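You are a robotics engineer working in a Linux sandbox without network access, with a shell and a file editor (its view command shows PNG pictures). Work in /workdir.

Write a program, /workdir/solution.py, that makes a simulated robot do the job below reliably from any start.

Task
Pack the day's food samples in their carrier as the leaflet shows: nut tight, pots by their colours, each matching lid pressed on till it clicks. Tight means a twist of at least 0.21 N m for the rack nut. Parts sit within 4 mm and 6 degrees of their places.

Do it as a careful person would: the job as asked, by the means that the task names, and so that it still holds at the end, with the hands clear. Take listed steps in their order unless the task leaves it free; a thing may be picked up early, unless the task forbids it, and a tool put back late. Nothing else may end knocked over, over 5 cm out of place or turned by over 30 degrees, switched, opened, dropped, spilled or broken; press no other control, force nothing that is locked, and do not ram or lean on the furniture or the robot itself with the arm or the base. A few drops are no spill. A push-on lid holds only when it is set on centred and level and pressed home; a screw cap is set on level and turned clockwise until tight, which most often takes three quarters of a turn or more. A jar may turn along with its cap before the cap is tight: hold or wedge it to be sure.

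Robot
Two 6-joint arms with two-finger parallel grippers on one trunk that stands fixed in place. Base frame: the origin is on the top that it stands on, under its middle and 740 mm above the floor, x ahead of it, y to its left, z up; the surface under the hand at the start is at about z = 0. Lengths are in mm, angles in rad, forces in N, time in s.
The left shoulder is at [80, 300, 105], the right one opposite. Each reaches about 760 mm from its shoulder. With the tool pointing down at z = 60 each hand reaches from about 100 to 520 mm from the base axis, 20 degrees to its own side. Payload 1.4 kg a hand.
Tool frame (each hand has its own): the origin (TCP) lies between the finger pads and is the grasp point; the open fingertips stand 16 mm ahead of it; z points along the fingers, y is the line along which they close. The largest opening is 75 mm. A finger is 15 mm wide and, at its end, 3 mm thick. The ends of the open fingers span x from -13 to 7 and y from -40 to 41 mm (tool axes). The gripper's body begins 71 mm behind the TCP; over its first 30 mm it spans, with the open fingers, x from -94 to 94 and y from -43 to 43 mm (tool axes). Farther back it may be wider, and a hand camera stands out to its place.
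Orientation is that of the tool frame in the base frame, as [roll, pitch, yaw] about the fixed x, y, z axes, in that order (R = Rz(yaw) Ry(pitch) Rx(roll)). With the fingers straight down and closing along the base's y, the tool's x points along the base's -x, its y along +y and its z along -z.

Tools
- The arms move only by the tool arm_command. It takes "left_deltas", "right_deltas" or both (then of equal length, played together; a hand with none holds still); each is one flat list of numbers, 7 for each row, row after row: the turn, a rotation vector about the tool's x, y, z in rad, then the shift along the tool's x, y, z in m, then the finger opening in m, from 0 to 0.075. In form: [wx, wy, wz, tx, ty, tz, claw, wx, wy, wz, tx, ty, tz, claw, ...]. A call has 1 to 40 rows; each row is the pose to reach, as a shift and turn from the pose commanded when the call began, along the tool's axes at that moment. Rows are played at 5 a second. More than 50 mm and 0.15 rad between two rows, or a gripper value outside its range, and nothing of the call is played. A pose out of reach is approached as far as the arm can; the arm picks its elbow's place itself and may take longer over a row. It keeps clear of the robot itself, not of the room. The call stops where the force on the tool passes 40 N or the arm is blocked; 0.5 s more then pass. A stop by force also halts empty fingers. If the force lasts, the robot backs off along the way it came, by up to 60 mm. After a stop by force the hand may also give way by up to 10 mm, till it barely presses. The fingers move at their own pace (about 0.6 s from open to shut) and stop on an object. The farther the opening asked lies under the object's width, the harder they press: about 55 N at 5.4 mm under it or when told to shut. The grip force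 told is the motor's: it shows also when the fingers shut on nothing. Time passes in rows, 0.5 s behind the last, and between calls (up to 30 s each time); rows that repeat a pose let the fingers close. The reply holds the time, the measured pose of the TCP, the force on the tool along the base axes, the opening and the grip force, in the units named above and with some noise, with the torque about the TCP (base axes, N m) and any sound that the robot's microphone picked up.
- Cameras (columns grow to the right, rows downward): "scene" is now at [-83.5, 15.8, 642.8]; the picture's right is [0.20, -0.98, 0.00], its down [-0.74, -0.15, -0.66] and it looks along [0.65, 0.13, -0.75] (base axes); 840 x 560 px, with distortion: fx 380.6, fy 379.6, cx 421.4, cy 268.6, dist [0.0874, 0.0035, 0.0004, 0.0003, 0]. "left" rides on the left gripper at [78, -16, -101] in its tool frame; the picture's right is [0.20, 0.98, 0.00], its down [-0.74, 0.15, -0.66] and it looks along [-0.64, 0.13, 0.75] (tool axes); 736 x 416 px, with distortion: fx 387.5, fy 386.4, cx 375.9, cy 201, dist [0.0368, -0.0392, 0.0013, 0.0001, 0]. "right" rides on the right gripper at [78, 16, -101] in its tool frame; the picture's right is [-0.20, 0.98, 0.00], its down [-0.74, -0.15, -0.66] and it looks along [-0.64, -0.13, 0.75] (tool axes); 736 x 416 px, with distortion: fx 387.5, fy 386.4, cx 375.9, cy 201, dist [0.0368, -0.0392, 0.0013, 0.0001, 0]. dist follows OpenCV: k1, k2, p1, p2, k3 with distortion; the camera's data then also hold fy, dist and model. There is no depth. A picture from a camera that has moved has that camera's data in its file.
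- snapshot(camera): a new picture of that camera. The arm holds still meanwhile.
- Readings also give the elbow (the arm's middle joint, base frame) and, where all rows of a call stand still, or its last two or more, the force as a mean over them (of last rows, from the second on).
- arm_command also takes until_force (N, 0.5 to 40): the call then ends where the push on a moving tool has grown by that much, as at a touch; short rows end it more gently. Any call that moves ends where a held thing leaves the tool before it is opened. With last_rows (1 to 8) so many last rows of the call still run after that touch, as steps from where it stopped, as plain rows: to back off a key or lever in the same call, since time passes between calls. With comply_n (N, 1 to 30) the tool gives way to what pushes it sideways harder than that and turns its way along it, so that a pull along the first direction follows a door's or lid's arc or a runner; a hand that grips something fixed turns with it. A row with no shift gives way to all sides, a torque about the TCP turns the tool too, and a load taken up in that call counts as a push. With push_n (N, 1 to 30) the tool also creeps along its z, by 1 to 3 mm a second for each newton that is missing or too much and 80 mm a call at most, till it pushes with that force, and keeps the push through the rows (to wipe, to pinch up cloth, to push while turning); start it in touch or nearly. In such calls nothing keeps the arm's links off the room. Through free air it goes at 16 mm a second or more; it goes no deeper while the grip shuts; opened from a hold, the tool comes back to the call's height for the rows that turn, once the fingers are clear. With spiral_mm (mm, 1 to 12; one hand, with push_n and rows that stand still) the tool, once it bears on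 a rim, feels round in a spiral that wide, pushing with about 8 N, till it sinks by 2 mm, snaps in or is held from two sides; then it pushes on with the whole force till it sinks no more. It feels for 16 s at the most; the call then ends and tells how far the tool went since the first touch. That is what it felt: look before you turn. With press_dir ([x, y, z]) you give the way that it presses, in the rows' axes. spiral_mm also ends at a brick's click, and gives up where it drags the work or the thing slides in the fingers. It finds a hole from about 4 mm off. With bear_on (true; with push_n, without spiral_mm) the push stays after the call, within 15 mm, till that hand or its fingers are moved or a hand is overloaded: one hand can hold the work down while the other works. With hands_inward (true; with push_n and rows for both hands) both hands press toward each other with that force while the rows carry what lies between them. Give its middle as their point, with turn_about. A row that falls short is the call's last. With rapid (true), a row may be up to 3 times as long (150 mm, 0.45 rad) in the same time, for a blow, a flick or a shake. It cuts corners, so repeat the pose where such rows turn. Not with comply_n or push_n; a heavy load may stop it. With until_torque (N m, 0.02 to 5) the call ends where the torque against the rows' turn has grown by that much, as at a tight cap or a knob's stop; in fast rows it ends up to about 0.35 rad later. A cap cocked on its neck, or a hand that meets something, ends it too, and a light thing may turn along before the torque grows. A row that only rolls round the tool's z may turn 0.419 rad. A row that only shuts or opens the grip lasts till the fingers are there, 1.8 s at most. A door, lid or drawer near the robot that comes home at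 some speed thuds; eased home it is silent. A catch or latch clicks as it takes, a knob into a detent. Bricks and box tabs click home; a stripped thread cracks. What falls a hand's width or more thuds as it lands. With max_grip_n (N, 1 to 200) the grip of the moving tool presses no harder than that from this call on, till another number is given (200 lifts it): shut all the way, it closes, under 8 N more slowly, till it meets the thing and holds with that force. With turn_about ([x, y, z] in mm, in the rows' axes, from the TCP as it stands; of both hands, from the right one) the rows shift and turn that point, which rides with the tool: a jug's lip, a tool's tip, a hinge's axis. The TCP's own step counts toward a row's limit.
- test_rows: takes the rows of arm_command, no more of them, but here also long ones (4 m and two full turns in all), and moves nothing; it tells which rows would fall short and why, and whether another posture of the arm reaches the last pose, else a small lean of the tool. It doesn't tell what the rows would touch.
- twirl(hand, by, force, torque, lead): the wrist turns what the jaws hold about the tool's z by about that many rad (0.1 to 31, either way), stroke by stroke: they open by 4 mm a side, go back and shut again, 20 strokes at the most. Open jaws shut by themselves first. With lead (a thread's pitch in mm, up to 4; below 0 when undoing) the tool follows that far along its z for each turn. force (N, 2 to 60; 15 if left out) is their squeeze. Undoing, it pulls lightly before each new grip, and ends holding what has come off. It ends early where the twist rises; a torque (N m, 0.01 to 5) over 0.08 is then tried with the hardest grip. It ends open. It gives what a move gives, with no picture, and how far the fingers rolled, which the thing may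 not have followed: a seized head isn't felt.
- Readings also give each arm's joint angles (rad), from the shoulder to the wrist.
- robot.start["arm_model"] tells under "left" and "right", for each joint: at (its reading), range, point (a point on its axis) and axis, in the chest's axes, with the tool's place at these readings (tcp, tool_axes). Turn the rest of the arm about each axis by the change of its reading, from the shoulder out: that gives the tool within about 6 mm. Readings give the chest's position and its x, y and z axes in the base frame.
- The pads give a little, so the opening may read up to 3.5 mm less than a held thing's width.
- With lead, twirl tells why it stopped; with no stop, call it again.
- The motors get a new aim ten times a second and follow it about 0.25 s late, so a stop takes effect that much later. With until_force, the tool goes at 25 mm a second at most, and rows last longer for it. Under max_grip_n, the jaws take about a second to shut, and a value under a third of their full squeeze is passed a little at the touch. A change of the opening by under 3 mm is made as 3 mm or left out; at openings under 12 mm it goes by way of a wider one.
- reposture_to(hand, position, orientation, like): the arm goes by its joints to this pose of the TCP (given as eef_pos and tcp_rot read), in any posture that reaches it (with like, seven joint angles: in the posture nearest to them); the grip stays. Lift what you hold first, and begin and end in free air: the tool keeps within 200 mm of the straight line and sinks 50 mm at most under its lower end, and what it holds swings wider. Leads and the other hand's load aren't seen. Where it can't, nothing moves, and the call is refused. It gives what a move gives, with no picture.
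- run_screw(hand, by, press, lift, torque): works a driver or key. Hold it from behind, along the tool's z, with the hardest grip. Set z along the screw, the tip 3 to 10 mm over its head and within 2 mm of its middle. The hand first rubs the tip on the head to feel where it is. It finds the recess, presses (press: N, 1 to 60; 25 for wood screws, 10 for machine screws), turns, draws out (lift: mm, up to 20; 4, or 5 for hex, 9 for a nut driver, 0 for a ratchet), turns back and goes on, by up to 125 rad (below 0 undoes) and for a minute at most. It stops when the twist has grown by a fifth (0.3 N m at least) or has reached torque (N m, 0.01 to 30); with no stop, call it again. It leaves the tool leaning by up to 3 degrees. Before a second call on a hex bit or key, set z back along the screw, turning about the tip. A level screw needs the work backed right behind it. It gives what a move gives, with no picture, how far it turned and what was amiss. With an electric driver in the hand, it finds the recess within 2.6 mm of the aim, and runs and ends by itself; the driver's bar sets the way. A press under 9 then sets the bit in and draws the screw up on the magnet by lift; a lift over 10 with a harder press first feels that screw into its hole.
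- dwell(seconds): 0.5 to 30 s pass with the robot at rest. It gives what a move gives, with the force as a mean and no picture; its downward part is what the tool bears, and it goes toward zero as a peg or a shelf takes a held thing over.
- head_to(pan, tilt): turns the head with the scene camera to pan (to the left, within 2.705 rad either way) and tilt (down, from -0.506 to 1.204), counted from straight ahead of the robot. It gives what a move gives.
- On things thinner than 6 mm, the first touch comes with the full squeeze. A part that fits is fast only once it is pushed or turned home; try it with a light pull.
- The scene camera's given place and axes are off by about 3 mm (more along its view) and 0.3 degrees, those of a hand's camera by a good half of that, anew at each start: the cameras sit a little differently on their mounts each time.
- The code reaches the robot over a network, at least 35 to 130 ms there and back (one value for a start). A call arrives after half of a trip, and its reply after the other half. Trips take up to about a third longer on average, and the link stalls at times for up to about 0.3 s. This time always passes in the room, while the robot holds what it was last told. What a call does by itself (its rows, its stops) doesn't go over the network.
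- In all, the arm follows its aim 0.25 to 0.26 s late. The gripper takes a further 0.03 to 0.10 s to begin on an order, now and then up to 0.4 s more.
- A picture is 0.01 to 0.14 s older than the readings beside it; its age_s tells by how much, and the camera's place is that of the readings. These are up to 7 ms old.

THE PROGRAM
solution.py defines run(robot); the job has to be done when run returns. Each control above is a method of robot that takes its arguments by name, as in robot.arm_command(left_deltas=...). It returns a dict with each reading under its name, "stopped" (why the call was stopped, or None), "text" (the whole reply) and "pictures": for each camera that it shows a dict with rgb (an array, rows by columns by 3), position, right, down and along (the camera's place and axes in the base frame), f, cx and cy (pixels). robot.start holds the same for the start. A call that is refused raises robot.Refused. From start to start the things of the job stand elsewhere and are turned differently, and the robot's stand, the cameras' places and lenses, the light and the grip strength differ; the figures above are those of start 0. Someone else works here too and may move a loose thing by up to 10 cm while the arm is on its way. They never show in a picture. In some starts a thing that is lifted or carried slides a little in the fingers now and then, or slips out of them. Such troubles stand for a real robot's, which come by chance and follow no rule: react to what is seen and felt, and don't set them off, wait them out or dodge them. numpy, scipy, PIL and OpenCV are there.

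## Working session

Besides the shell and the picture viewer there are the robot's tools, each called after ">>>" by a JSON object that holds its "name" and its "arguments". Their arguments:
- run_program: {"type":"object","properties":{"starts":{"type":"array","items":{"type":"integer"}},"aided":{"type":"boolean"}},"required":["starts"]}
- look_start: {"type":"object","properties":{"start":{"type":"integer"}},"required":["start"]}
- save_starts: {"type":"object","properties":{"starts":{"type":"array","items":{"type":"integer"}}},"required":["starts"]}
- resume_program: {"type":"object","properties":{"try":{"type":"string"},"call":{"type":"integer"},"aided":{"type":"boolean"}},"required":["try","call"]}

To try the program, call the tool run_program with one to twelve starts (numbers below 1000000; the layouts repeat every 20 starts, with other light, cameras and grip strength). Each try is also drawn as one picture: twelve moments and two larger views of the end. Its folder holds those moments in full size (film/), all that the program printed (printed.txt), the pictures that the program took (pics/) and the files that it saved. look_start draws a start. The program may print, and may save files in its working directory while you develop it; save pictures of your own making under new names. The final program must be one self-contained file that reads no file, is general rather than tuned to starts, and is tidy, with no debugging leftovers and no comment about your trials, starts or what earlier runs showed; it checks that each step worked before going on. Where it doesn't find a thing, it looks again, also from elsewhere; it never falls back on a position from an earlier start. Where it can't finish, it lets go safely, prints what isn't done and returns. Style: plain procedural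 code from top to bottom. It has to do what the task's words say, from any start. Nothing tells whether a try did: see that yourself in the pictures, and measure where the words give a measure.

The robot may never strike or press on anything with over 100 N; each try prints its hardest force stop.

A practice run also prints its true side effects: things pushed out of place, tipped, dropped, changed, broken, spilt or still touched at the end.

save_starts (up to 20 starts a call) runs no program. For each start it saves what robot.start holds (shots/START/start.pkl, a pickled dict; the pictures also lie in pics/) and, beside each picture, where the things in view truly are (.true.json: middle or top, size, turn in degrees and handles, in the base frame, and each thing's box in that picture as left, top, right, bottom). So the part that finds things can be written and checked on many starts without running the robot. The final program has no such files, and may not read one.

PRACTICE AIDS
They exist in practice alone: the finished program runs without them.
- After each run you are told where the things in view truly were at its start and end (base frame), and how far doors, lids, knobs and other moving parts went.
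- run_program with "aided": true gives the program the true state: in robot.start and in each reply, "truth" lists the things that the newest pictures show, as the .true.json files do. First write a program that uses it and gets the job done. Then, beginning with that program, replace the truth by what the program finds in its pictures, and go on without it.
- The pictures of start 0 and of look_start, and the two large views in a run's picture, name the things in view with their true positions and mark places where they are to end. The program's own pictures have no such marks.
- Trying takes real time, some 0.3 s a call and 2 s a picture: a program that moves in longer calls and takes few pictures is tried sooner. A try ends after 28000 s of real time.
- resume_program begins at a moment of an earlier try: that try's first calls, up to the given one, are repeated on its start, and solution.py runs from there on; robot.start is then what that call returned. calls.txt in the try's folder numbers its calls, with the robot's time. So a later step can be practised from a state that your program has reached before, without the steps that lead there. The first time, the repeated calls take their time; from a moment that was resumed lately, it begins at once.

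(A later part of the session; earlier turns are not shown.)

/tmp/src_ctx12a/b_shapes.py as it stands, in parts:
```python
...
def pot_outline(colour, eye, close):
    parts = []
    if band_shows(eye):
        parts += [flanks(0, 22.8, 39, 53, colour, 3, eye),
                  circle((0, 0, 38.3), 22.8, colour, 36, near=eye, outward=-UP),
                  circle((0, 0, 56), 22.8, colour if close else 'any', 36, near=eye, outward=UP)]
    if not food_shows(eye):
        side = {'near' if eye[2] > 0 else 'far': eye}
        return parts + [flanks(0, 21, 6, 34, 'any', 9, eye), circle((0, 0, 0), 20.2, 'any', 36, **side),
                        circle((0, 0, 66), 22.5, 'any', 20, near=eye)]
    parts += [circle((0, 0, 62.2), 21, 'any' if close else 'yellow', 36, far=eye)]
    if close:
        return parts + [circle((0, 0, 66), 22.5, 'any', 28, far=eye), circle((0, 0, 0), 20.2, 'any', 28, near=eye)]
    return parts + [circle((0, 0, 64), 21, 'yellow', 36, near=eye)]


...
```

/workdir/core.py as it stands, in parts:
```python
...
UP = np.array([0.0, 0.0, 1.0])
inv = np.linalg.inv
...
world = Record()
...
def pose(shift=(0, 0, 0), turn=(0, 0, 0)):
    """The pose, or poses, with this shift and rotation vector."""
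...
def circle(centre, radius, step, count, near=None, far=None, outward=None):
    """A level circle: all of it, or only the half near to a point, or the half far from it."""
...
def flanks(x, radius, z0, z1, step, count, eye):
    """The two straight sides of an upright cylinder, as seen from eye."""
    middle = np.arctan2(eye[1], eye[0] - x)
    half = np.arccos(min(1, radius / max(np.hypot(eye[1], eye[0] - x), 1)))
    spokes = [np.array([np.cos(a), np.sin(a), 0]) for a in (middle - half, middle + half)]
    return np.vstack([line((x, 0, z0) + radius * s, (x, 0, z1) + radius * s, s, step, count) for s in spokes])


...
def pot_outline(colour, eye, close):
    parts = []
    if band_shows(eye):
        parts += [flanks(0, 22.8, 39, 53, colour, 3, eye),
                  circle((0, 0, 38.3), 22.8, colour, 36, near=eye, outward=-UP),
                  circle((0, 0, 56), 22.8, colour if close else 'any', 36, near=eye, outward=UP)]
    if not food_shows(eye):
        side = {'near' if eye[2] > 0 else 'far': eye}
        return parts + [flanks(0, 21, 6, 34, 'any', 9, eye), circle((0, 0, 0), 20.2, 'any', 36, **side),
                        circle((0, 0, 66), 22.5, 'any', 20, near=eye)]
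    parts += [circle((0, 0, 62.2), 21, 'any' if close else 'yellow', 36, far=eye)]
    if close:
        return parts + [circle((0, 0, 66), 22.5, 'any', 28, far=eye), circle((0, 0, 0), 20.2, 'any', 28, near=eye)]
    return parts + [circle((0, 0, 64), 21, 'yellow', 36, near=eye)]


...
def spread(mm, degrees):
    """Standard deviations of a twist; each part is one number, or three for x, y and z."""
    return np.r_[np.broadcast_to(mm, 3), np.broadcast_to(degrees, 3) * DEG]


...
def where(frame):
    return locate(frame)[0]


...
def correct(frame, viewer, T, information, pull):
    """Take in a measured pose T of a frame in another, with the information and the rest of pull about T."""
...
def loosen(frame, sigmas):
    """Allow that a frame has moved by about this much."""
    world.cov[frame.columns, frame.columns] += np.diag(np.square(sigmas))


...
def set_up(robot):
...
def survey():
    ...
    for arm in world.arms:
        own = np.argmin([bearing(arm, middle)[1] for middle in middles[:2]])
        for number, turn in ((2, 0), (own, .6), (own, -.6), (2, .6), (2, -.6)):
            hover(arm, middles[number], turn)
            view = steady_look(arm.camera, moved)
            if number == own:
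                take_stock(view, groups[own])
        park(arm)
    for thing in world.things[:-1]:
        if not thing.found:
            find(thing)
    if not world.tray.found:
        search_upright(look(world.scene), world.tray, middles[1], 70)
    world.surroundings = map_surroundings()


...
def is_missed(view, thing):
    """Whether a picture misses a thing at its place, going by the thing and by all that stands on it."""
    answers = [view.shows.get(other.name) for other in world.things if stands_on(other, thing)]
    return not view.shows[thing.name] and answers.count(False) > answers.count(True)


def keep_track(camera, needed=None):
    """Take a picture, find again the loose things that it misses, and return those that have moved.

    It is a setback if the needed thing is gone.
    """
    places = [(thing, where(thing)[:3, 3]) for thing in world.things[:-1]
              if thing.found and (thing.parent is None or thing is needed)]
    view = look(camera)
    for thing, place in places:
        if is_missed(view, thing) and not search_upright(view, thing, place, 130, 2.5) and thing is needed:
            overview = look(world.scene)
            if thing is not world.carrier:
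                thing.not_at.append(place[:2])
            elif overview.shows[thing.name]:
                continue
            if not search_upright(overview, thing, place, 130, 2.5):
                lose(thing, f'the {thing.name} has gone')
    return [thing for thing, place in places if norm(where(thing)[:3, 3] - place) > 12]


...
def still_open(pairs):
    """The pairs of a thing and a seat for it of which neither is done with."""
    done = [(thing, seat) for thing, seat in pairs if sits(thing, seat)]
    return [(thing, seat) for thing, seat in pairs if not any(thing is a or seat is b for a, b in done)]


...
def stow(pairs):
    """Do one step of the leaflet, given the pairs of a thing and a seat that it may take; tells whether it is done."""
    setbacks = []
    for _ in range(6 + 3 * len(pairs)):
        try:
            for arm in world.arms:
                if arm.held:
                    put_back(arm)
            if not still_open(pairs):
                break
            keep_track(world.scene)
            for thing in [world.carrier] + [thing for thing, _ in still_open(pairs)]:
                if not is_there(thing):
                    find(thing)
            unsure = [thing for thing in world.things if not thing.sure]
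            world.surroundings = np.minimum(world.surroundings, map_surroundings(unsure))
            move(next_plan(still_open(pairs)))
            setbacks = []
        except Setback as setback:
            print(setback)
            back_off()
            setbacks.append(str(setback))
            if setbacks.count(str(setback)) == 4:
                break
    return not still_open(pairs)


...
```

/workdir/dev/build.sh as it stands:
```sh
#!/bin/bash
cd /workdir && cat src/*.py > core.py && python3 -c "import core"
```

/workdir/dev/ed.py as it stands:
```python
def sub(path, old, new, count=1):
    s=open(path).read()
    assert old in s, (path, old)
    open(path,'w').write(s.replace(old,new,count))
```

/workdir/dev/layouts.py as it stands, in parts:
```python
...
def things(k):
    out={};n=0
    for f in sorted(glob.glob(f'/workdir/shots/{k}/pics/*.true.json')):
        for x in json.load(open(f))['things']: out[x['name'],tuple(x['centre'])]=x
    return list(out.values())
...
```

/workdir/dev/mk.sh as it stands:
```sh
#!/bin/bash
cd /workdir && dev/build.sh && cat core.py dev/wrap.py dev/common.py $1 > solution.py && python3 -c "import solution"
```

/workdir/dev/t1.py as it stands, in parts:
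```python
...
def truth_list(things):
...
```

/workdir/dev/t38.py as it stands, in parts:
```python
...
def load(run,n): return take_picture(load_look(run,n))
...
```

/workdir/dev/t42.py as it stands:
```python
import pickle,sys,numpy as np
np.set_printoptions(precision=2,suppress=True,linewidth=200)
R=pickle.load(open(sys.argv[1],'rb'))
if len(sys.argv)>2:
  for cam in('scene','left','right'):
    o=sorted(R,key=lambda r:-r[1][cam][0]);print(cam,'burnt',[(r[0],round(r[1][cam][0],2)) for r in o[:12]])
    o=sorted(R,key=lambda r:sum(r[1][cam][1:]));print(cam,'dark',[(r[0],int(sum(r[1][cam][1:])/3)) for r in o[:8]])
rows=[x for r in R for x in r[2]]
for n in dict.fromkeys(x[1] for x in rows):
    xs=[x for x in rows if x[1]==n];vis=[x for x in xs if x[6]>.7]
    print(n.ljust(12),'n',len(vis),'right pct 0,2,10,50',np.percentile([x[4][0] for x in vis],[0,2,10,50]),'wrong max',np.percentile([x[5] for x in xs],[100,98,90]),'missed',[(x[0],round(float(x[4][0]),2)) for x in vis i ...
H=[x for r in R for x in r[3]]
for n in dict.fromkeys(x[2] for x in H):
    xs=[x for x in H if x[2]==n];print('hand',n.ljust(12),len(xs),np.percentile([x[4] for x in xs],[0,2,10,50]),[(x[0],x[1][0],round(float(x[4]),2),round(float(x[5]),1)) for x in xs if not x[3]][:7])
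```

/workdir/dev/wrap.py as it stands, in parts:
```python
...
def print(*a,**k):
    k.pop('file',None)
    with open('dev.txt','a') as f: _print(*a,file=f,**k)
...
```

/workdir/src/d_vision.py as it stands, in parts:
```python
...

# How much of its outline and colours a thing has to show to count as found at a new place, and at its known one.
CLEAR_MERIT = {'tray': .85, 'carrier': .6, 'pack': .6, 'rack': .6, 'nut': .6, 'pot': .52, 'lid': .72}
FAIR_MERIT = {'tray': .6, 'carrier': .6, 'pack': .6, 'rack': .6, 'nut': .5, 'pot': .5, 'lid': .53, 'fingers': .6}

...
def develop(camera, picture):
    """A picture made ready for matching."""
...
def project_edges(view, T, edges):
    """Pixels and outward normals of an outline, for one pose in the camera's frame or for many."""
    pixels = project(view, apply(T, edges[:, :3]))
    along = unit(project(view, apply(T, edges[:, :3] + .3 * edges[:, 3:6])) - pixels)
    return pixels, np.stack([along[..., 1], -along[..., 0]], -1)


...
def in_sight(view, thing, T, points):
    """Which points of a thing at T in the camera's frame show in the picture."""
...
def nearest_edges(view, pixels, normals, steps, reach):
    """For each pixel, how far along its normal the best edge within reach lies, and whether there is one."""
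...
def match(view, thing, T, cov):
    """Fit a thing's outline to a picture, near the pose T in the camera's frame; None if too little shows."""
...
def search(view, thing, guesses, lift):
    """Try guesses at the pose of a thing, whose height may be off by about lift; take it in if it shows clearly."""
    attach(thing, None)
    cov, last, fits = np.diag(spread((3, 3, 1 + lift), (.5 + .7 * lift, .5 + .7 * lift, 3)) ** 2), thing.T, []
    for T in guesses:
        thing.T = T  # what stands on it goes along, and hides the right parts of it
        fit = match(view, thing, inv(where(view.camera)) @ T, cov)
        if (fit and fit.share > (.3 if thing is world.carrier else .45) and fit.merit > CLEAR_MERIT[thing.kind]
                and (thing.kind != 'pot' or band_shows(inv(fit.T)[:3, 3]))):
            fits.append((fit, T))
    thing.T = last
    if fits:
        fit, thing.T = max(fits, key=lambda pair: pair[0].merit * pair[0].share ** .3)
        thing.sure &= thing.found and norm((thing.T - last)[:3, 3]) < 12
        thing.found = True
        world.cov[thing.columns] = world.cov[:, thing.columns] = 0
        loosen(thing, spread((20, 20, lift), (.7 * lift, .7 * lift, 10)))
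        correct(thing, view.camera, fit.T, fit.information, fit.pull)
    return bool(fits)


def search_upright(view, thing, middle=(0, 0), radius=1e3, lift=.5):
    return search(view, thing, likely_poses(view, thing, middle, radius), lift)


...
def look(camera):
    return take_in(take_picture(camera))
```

```bash
cd /workdir; grep -n -E 'NOTICED|search|FIND|PLAN|moved|!!' runs/054_start1172/dev.txt | sed -E 's/(look [0-9]+ [a-z]+:)[^!]*(!![^|]*)[^!]*(!![^|]*)?.*/\1 \2\3/' | cut -c1-150 | sed -n 4,50p
```

```text
5:  look search scene cold pack 2 True ['0.85/1.0', '0.69/1.0', '0.62/0.7']
6:  look search scene red pot True ['0.91/1.0', '0.26/1.0', '0.24/1.0']
7:  look search scene blue pot False ['0.49/1.0', '0.37/1.0', '0.29/1.0']
8:  look search scene green pot True ['0.87/1.0', '0.85/1.0', '0.84/1.0']
9:  look search scene yellow pot False ['0.46/1.0', '0.37/1.0', '0.36/0.8']
10:  look search scene red lid True ['1.00/1.0', '0.54/1.0', '0.38/1.0']
11:  look search scene blue lid True ['0.98/1.0']
12:  look search scene green lid True ['1.00/0.9', '1.00/0.9', '1.00/0.9']
13:  look search scene yellow lid True ['0.87/1.0', '0.56/1.0', '0.41/1.0']
14:  look search scene nut True ['0.97/1.0', '0.57/0.4', '0.47/1.0']
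16:  look search scene blue pot False ['0.50/1.0', '0.34/1.0', '0.16/1.0']
17:  look search scene yellow pot False ['0.46/1.0', '0.37/0.8', '0.34/1.0']
18:  look search scene pot tray True ['0.92/0.9', '0.64/0.9', '0.55/0.7']
32:  look 30 right: !!nut 0.16/1.0 0.0,0.0 
33:  look search right blue pot True ['0.84/1.0', '0.24/0.9', '0.08/0.8']
34:  look search right yellow pot False []
35:  look search right nut False ['0.43/1.0', '0.42/0.9']
38:  look search right yellow pot True ['0.89/0.9', '0.33/1.0', '0.22/0.3']
39:  look search right nut False ['0.47/1.0', '0.46/1.0', '0.41/1.0']
44:FIND nut
46:  look 42 scene: !!ypot 0.34/1.0 0.0,0.0 
47:  look search scene nut True ['0.97/1.0', '0.97/1.0', '0.48/0.8']
53:PLAN cold pack 1 left open 68 lean  0 shift 18 z25 pick r275 h  70 put r366 h -59 cost 3.5 tip 2 top 151 
72:PLAN cold pack 2 left open 68 lean  0 shift 24 z25 pick r192 h-105 put r303 h -50 cost 1.5 tip 0 top 150 
89:  look 93 scene: !!ypot 0.57/1.0 0.0,0.0 
90:  look search scene yellow pot True ['0.58/0.8', '0.51/1.0', '0.46/1.0']
91:NOTICED ['yellow pot']
93:PLAN rack left open 46 lean  1 shift -0 z26 pick r376 h -26 put r322 h  17 cost 1.8 tip 2 top 171 
112:PLAN nut left open 42 lean  5 shift -1 z19 pick r409 h 100 put r321 h   3 cost 1.4 tip 0 top 143 
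151:  look 242 right: !!ypot 0.24/1.0 0.0,0.0 
152:  look 244 right: !!ypot 0.15/0.8 0.0,0.0 
153:FIND yellow pot
156:  look search scene yellow pot False ['0.50/1.0', '0.40/0.8', '0.39/1.0']
158:  look search right yellow pot True ['0.86/1.0', '0.80/1.0', '0.71/1.0']
162:PLAN red pot right open 62 lean 35 shift -1 z52 pick r351 h -52 put r566 h  -7 cost 4.6 tip 2 top 145 
180:PLAN green pot left open 62 lean 30 shift -1 z52 pick r534 h   0 put r262 h   9 cost 3.2 tip 0 top 195 
196:  look 299 scene: !!ypot 0.26/1.0 0.0,0.0 
197:  look search scene yellow pot False ['0.38/1.0', '0.34/1.0', '0.34/1.0']
199:PLAN blue pot left open 62 lean 15 shift -1 z53 pick r465 h  11 put r380 h   9 cost 1.3 tip 0 top 154 
217:PLAN yellow pot right open 62 lean 15 shift -1 z53 pick r229 h   5 put r446 h  -6 cost 1.2 tip 2 top 146 
241:PLAN red lid left open 64 lean  5 shift -1 z18 pick r464 h  -6 put r336 h -10 cost 2.2 tip 4 top 130 
265:  look 376 scene: !!ypot 0.29/1.0 0.0,0.0 
267:PLAN blue lid left open 64 lean 10 shift -2 z19 pick r493 h -57 put r378 h   7 cost 3.8 tip 2 top 131 
291:PLAN yellow lid right open 64 lean 15 shift -3 z19 pick r300 h  -2 put r441 h  -3 cost 2.4 tip 1 top 131 
315:PLAN green lid right open 64 lean 25 shift -5 z19 pick r448 h -10 put r344 h   0 cost 6.4 tip 0 top 48 RELAY
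333:PLAN green lid left open 64 lean  0 shift -0 z18 pick r465 h  83 put r265 h -21 cost 2.3 tip 4 top 141 
342:  look 459 left: !!rlid 0.52/0.3 0.0,0.0 
```

```bash
cd /workdir; cat > dev/t46.py <<'E'
import os;os.environ['OMP_NUM_THREADS']=os.environ['OPENBLAS_NUM_THREADS']='1'
import sys; sys.path.insert(0,'dev')
from t1 import *
import multiprocessing as mp
cv2.setNumThreads(1)
def cands(colour,eye):
    return {'bandflank':flanks(0,22.8,39,53,colour,3,eye),'bandlow':circle((0,0,38.3),22.8,colour,36,near=eye,outward=-UP),
     'bandtop any':circle((0,0,56),22.8,'any',36,near=eye,outward=UP),'bandtop col':circle((0,0,56),22.8,colour,36,near=eye,outward=UP),
     'far yel':circle((0,0,62.2),21,'yellow',36,far=eye),'far any':circle((0,0,62.2),21,'any',36,far=eye),'far rim any':circle((0,0,66),22.5,'any',36,far=eye),'far rim light':circle((0,0,66),22.5,'light',36,far=eye),
     'near yel':circle((0,0,64),21,'yellow',36,near=eye),'near any':circle((0,0,64),21,'any',36,near=eye),'near light':circle((0,0,64),21,'light',36,near=eye),
     'flank any':flanks(0,21,6,34,'any',6,eye),'foot any':circle((0,0,0),20.2,'any',28,near=eye),'foot light':circle((0,0,0),20.2,'light',28,near=eye,outward=-UP),'foot yel':circle((0,0,2),19.5,'yellow',28,near=eye,outward=-UP)}
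def rates(v,th,T):
    eye=inv(T)[:3,3];out={}
    for n,rows in cands(th.colour,eye).items():
        rows[:, 3:6] *= np.sign(np.sum(np.cross(rows[:, 3:6], rows[:, 6:9]) * (eye - rows[:, :3]), 1))[:, None]
        rows=rows[in_sight(v,th,T,rows[:,:3])]
        if len(rows)<2: out[n]=np.nan;continue
        u,nn=project_edges(v,T,rows);m,ex=nearest_edges(v,u,nn,rows[:,9],2);out[n]=np.mean(ex&(abs(m)<.9))
    return out
def one(k):
    s=pickle.load(open(f'shots/{k}/start.pkl','rb'));set_up(Record(start=s))
    tr=truth_list(json.load(open(f'shots/{k}/pics/000_scene.true.json'))['things'])
    for th,T in tr: th.T=T;th.found=True
    v=develop(world.scene,s['pictures']['scene']);out=[];burnt=float(np.mean(v.image.min(2)>240))
    for th,T in tr:
        if th.kind in('lid','nut'):
            f=match(v,th,inv(where(v.camera))@T,np.diag(spread((2,2,1.5),.3)**2))
            if f and f.merit>.8: loosen(th,spread(.4,.1));correct(th,v.camera,f.T,f.information,f.pull)
    for th,T in tr:
        if th.kind!='pot': continue
        f=match(v,th,inv(where(v.camera))@T,np.diag(spread((.7,.7,.4),.2)**2))
        if f and f.share>.6: out.append((k,burnt,th.colour,f.merit,rates(v,th,f.T)))
    lid=world.lids['yellow'];pot=world.pots['yellow'];lid.found=False;eye=where(v.camera)[:3,3];P=lid.T[:3,3]+12*UP;g=eye+(P-eye)*(eye[2]-64)/(eye[2]-16)
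    f=match(v,pot,inv(where(v.camera))@pose((*g[:2],4)),np.diag(spread((3,3,3.5),(2.2,2.2,3))**2))
    if f and f.merit>.45: out.append((k,burnt,'FALSE',f.merit,rates(v,pot,f.T)))
    return out
if __name__=='__main__':
    with mp.Pool(2) as p: R=sum(p.map(one,sorted(int(d) for d in os.listdir('shots')),1),[])
    names=list(R[0][4]);print(' '*22+' '.join(n[-9:].rjust(9) for n in ['merit']+names))
    for c in ['red','blue','green','yellow','FALSE']:
        for lab,lo,hi in(('normal',-1,.03),('bright',.03,2)):
            X=[r for r in R if r[2]==c and lo<r[1]<=hi];print(c.ljust(7),lab,str(len(X)).rjust(6),' '.join('%9.2f'%x for x in np.nanmean([[r[3]]+[r[4][n] for n in names] for r in X],0)))
E
time python dev/t46.py
```

```text
                          merit bandflank   bandlow ndtop any ndtop col   far yel   far any r rim any rim light  near yel  near any ear light flank any  foot any oot light  foot yel
red     normal    165      0.91      0.89      1.00      0.83      0.71      0.97      1.00      0.18      0.27      0.85      0.41      0.12      0.70      0.83      0.71       nan
red     bright     35      0.94      0.96      1.00      0.84      0.72      1.00      1.00      0.18      0.27      0.91      0.43      0.14      0.66      0.82      0.72       nan
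blue    normal    165      0.71      0.00      0.96      0.63      0.32      0.82      0.76      0.69      0.53      0.69      0.88      0.87      0.61      0.79      0.57       nan
blue    bright     35      0.70      0.00      0.98      0.69      0.51      0.79      0.73      0.74      0.60      0.58      0.84      0.83      0.60      0.80      0.55       nan
green   normal    165      0.89      0.62      0.99      0.65      0.38      1.00      0.93      0.43      0.54      1.00      0.85      0.81      0.59      0.63      0.41       nan
green   bright     35      0.90      0.70      1.00      0.67      0.47      1.00      0.89      0.49      0.61      0.99      0.91      0.87      0.60      0.62      0.38       nan
yellow  normal    140      0.89      0.87      1.00      0.74      0.69      0.98      0.78      0.55      0.65      0.84      0.83      0.82      0.65      0.84      0.78       nan
yellow  bright     31      0.84      0.90      1.00      0.75      0.69      0.89      0.77      0.60      0.68      0.73      0.80      0.80      0.65      0.84      0.77       nan
FALSE   normal    165      0.63      0.86      0.01      0.98      0.00      0.97      0.97      0.08      0.08      0.18      0.22      0.01      0.34      0.06      0.03       nan
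FALSE   bright     35      0.63      0.88      0.01      0.98      0.00      0.97      0.97      0.08      0.08      0.18      0.23      0.01      0.36      0.06      0.02       nan/workdir/dev/t46.py:42: RuntimeWarning: Mean of empty slice
  X=[r for r in R if r[2]==c and lo<r[1]<=hi];print(c.ljust(7),lab,str(len(X)).rjust(6),' '.join('%9.2f'%x for x in np.nanmean([[r[3]]+[r[4][n] for n in names] for r in X],0)))

real	3m8.358s
user	3m59.891s
sys	0m7.029s
```

```bash
cd /workdir; cat > /tmp/e6.py <<'E'
import sys;sys.path.insert(0,'/workdir/dev')
from ed import sub
sub('src/b_shapes.py','''    parts += [circle((0, 0, 62.2), 21, 'any' if close else 'yellow', 36, far=eye)]
    if close:
        return parts + [circle((0, 0, 66), 22.5, 'any', 28, far=eye), circle((0, 0, 0), 20.2, 'any', 28, near=eye)]
    return parts + [circle((0, 0, 64), 21, 'yellow', 36, near=eye)]
''','''    parts += [circle((0, 0, 62.2), 21, 'any' if close else 'yellow', 36, far=eye),
              circle((0, 0, 0), 20.2, 'any', 28 if close else 44, near=eye)]
    if close:
        return parts + [circle((0, 0, 66), 22.5, 'any', 28, far=eye)]
    return parts + [circle((0, 0, 64), 21, 'yellow', 36, near=eye)]
''')
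E
python /tmp/e6.py; dev/build.sh;  K="61 1042 1152 19 1070 1067 1134 9 1051 1018 12 1122 1081 1100 1149 1040 1026 1028 1029 1096 1044 4 1024 1095 7 14 15 1011 1017 1055 1061 1084 1076 1077 1104 1144 1172 1030 1118 1147 13 1013 1019 1033"; time FROM=4 python dev/t41.py /tmp/r1.pkl $K; python dev/t42.py /tmp/r1.pkl | cut -c1-330
```

```text
red pot      n 44 right pct 0,2,10,50 [0.77 0.79 0.85 0.93] wrong max [0.48 0.47 0.47] missed [] WRONG []
blue pot     n 44 right pct 0,2,10,50 [0.59 0.61 0.64 0.76] wrong max [0.43 0.42 0.38] missed [] WRONG []
green pot    n 44 right pct 0,2,10,50 [0.74 0.74 0.76 0.88] wrong max [0.46 0.46 0.45] missed [] WRONG []
yellow pot   n 36 right pct 0,2,10,50 [0.49 0.55 0.68 0.91] wrong max [0.72 0.72 0.68] missed [] WRONG [(1042, 53), (19, 66), (13, 999), (1013, 999), (1019, 999), (1033, 999)]
red lid      n 44 right pct 0,2,10,50 [0.94 0.95 0.98 1.  ] wrong max [0.76 0.72 0.67] missed [] WRONG []
blue lid     n 44 right pct 0,2,10,50 [0.94 0.95 0.98 1.  ] wrong max [0.77 0.7  0.55] missed [] WRONG []
green lid    n 30 right pct 0,2,10,50 [0.98 0.98 0.98 1.  ] wrong max [0.56 0.54 0.49] missed [] WRONG []
yellow lid   n 26 right pct 0,2,10,50 [0.79 0.8  0.81 0.9 ] wrong max [0.83 0.62 0.52] missed [] WRONG [(1042, 70)]
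nut          n 44 right pct 0,2,10,50 [0.88 0.91 0.95 0.97] wrong max [0.67 0.67 0.6 ] missed [] WRONG []
real	4m24.321s
user	5m42.668s
sys	0m19.403s
```

```bash
cd /workdir; cat > /tmp/e7.py <<'E'
import sys;sys.path.insert(0,'/workdir/dev')
from ed import sub
sub('src/b_shapes.py','''        parts += [flanks(0, 22.8, 39, 53, colour, 3, eye),
''','''        top_step = colour if close or colour == 'yellow' else 'any'  # else the yellow lid passes for its pot
        parts += [flanks(0, 22.8, 39, 53, colour, 3, eye),
''')
sub('src/b_shapes.py','''circle((0, 0, 56), 22.8, colour if close else 'any', 36,''','''circle((0, 0, 56), 22.8, top_step, 36,''')
sub('src/d_vision.py','''# How much of its outline and colours a thing has to show to count as found at a new place, and at its known one.
''','''# How much of its outline and colours a thing has to show: to count as found, as moved, and as at its known place.
''')
sub('src/d_vision.py','''FAIR_MERIT = ''','''MOVED_MERIT = .72
FAIR_MERIT = ''')
sub('src/d_vision.py','''    for T in guesses:
        thing.T = T''','''    least_merit = MOVED_MERIT if thing.found else CLEAR_MERIT[thing.kind]
    for T in guesses:
        thing.T = T''')
sub('src/d_vision.py','fit.merit > CLEAR_MERIT[thing.kind]\n','fit.merit > least_merit\n')
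sub('src/g_find.py','''        if is_missed(view, thing) and not search_upright(view, thing, place, 130, 2.5) and thing is needed:
            overview = look(world.scene)
''','''        if not is_missed(view, thing) or search_upright(view, thing, place, 130, 2.5):
            continue
        thing.sure = False
        if thing is needed:
            overview = look(world.scene)
''')
sub('src/h_job.py','''            for thing in [world.carrier] + [thing for thing, _ in still_open(pairs)]:
''','''            for thing in world.things[:-1]:
''')
E
python /tmp/e7.py; dev/build.sh;  K="61 1042 1152 19 1070 1067 1134 9 1051 1011 1172 1030 1118 1147 13 1013 1019 1033 1040 1026"; time FROM=4 python dev/t41.py /tmp/r1.pkl $K; python dev/t42.py /tmp/r1.pkl | cut -c1-330 | grep yellow; grep -n "search_upright\|search_fallen" core.py
```

```text
yellow pot   n 13 right pct 0,2,10,50 [0.54 0.55 0.57 0.89] wrong max [0.53 0.52 0.5 ] missed [] WRONG []
yellow lid   n 15 right pct 0,2,10,50 [0.86 0.86 0.88 0.94] wrong max [1.   0.87 0.58] missed [] WRONG []
839:def search_upright(view, thing, middle=(0, 0), radius=1e3, lift=.5):
843:def search_fallen(view, thing, point):
1391:            search_upright(view, thing)
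1419:    search_upright(view, world.tray, middles[1], 70)
1433:        search_upright(look(world.scene), world.tray, middles[1], 70)
1470:    if search_fallen(look(world.scene), thing, last) and is_there(thing):
1477:        if search_fallen(look_closely(point, turn), thing, last) and is_there(thing):
1505:        if not is_missed(view, thing) or search_upright(view, thing, place, 130, 2.5):
1514:            if not search_upright(overview, thing, place, 130, 2.5):
real	1m0.865s
user	1m40.097s
sys	0m5.317s
```

```bash
cd /workdir; cat > /tmp/e8.py <<'E'
import sys;sys.path.insert(0,'/workdir/dev')
from ed import sub
sub('src/g_find.py','''        thing.sure = False
        if thing is needed:
''','''        if thing is not world.carrier:  # the carrier is checked before each use anyway
            thing.sure = False
        if thing is needed:
''')
E
python /tmp/e8.py; dev/build.sh; grep -h 'search scene pot tray' runs/0[345]*/dev.txt | awk '{print $6,$7,$8}' | sort | awk '{k=substr($0,1,12)} {c[k]++; e[k]=$0} END{for(k in c) print c[k], e[k]}' | sort -k2 | head -30; grep -l 'SURVEY pot tray' runs/0[345]*/dev.txt
```

```text
1 False ['0.59/0.9', '0.58/0.6',
1 False ['0.64/0.9', '0.48/0.7',
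1 False ['0.67/0.6', '0.66/0.7',
2 False ['0.69/0.9', '0.66/0.8',
1 False ['0.71/0.7', '0.43/0.8',
1 False ['0.73/0.9', '0.69/0.7',
1 False ['0.74/0.9', '0.68/0.9',
2 False ['0.75/0.8', '0.72/0.9',
1 False ['0.77/0.8', '0.54/0.6',
1 False ['0.78/0.8', '0.63/0.6',
2 False ['0.80/0.9', '0.65/0.9',
1 False ['0.81/0.9', '0.66/0.6',
1 False ['0.82/0.7', '0.67/0.7',
1 False ['0.83/0.6', '0.66/0.8',
2 False ['0.84/0.9', '0.68/0.6',
1 True ['0.87/0.9', '0.64/0.8',
3 True ['0.88/0.9', '0.72/0.6',
1 True ['0.89/0.9', '0.54/0.9',
2 True ['0.91/0.9', '0.66/0.9',
2 True ['0.92/0.9', '0.64/0.9',
1 True ['0.93/0.9', '0.89/0.9',
3 True ['0.94/0.9', '0.65/0.6',
6 True ['0.95/1.0', '0.53/0.7',
2 True ['0.96/1.0', '0.69/1.0',
13 True ['0.97/0.9', '0.97/0.9',
16 True ['0.99/0.9', '0.72/0.8',
30 True ['1.00/0.9', '0.80/0.6',
runs/041_start50/dev.txt
runs/044_start70/dev.txt
runs/054_start1005/dev.txt
runs/054_start1152/dev.txt
```

```bash
cd /workdir; dev/mk.sh dev/x0.py; rm -rf /tmp/src_ctx12b; cp -r src /tmp/src_ctx12b
```

```text
(no output)
```

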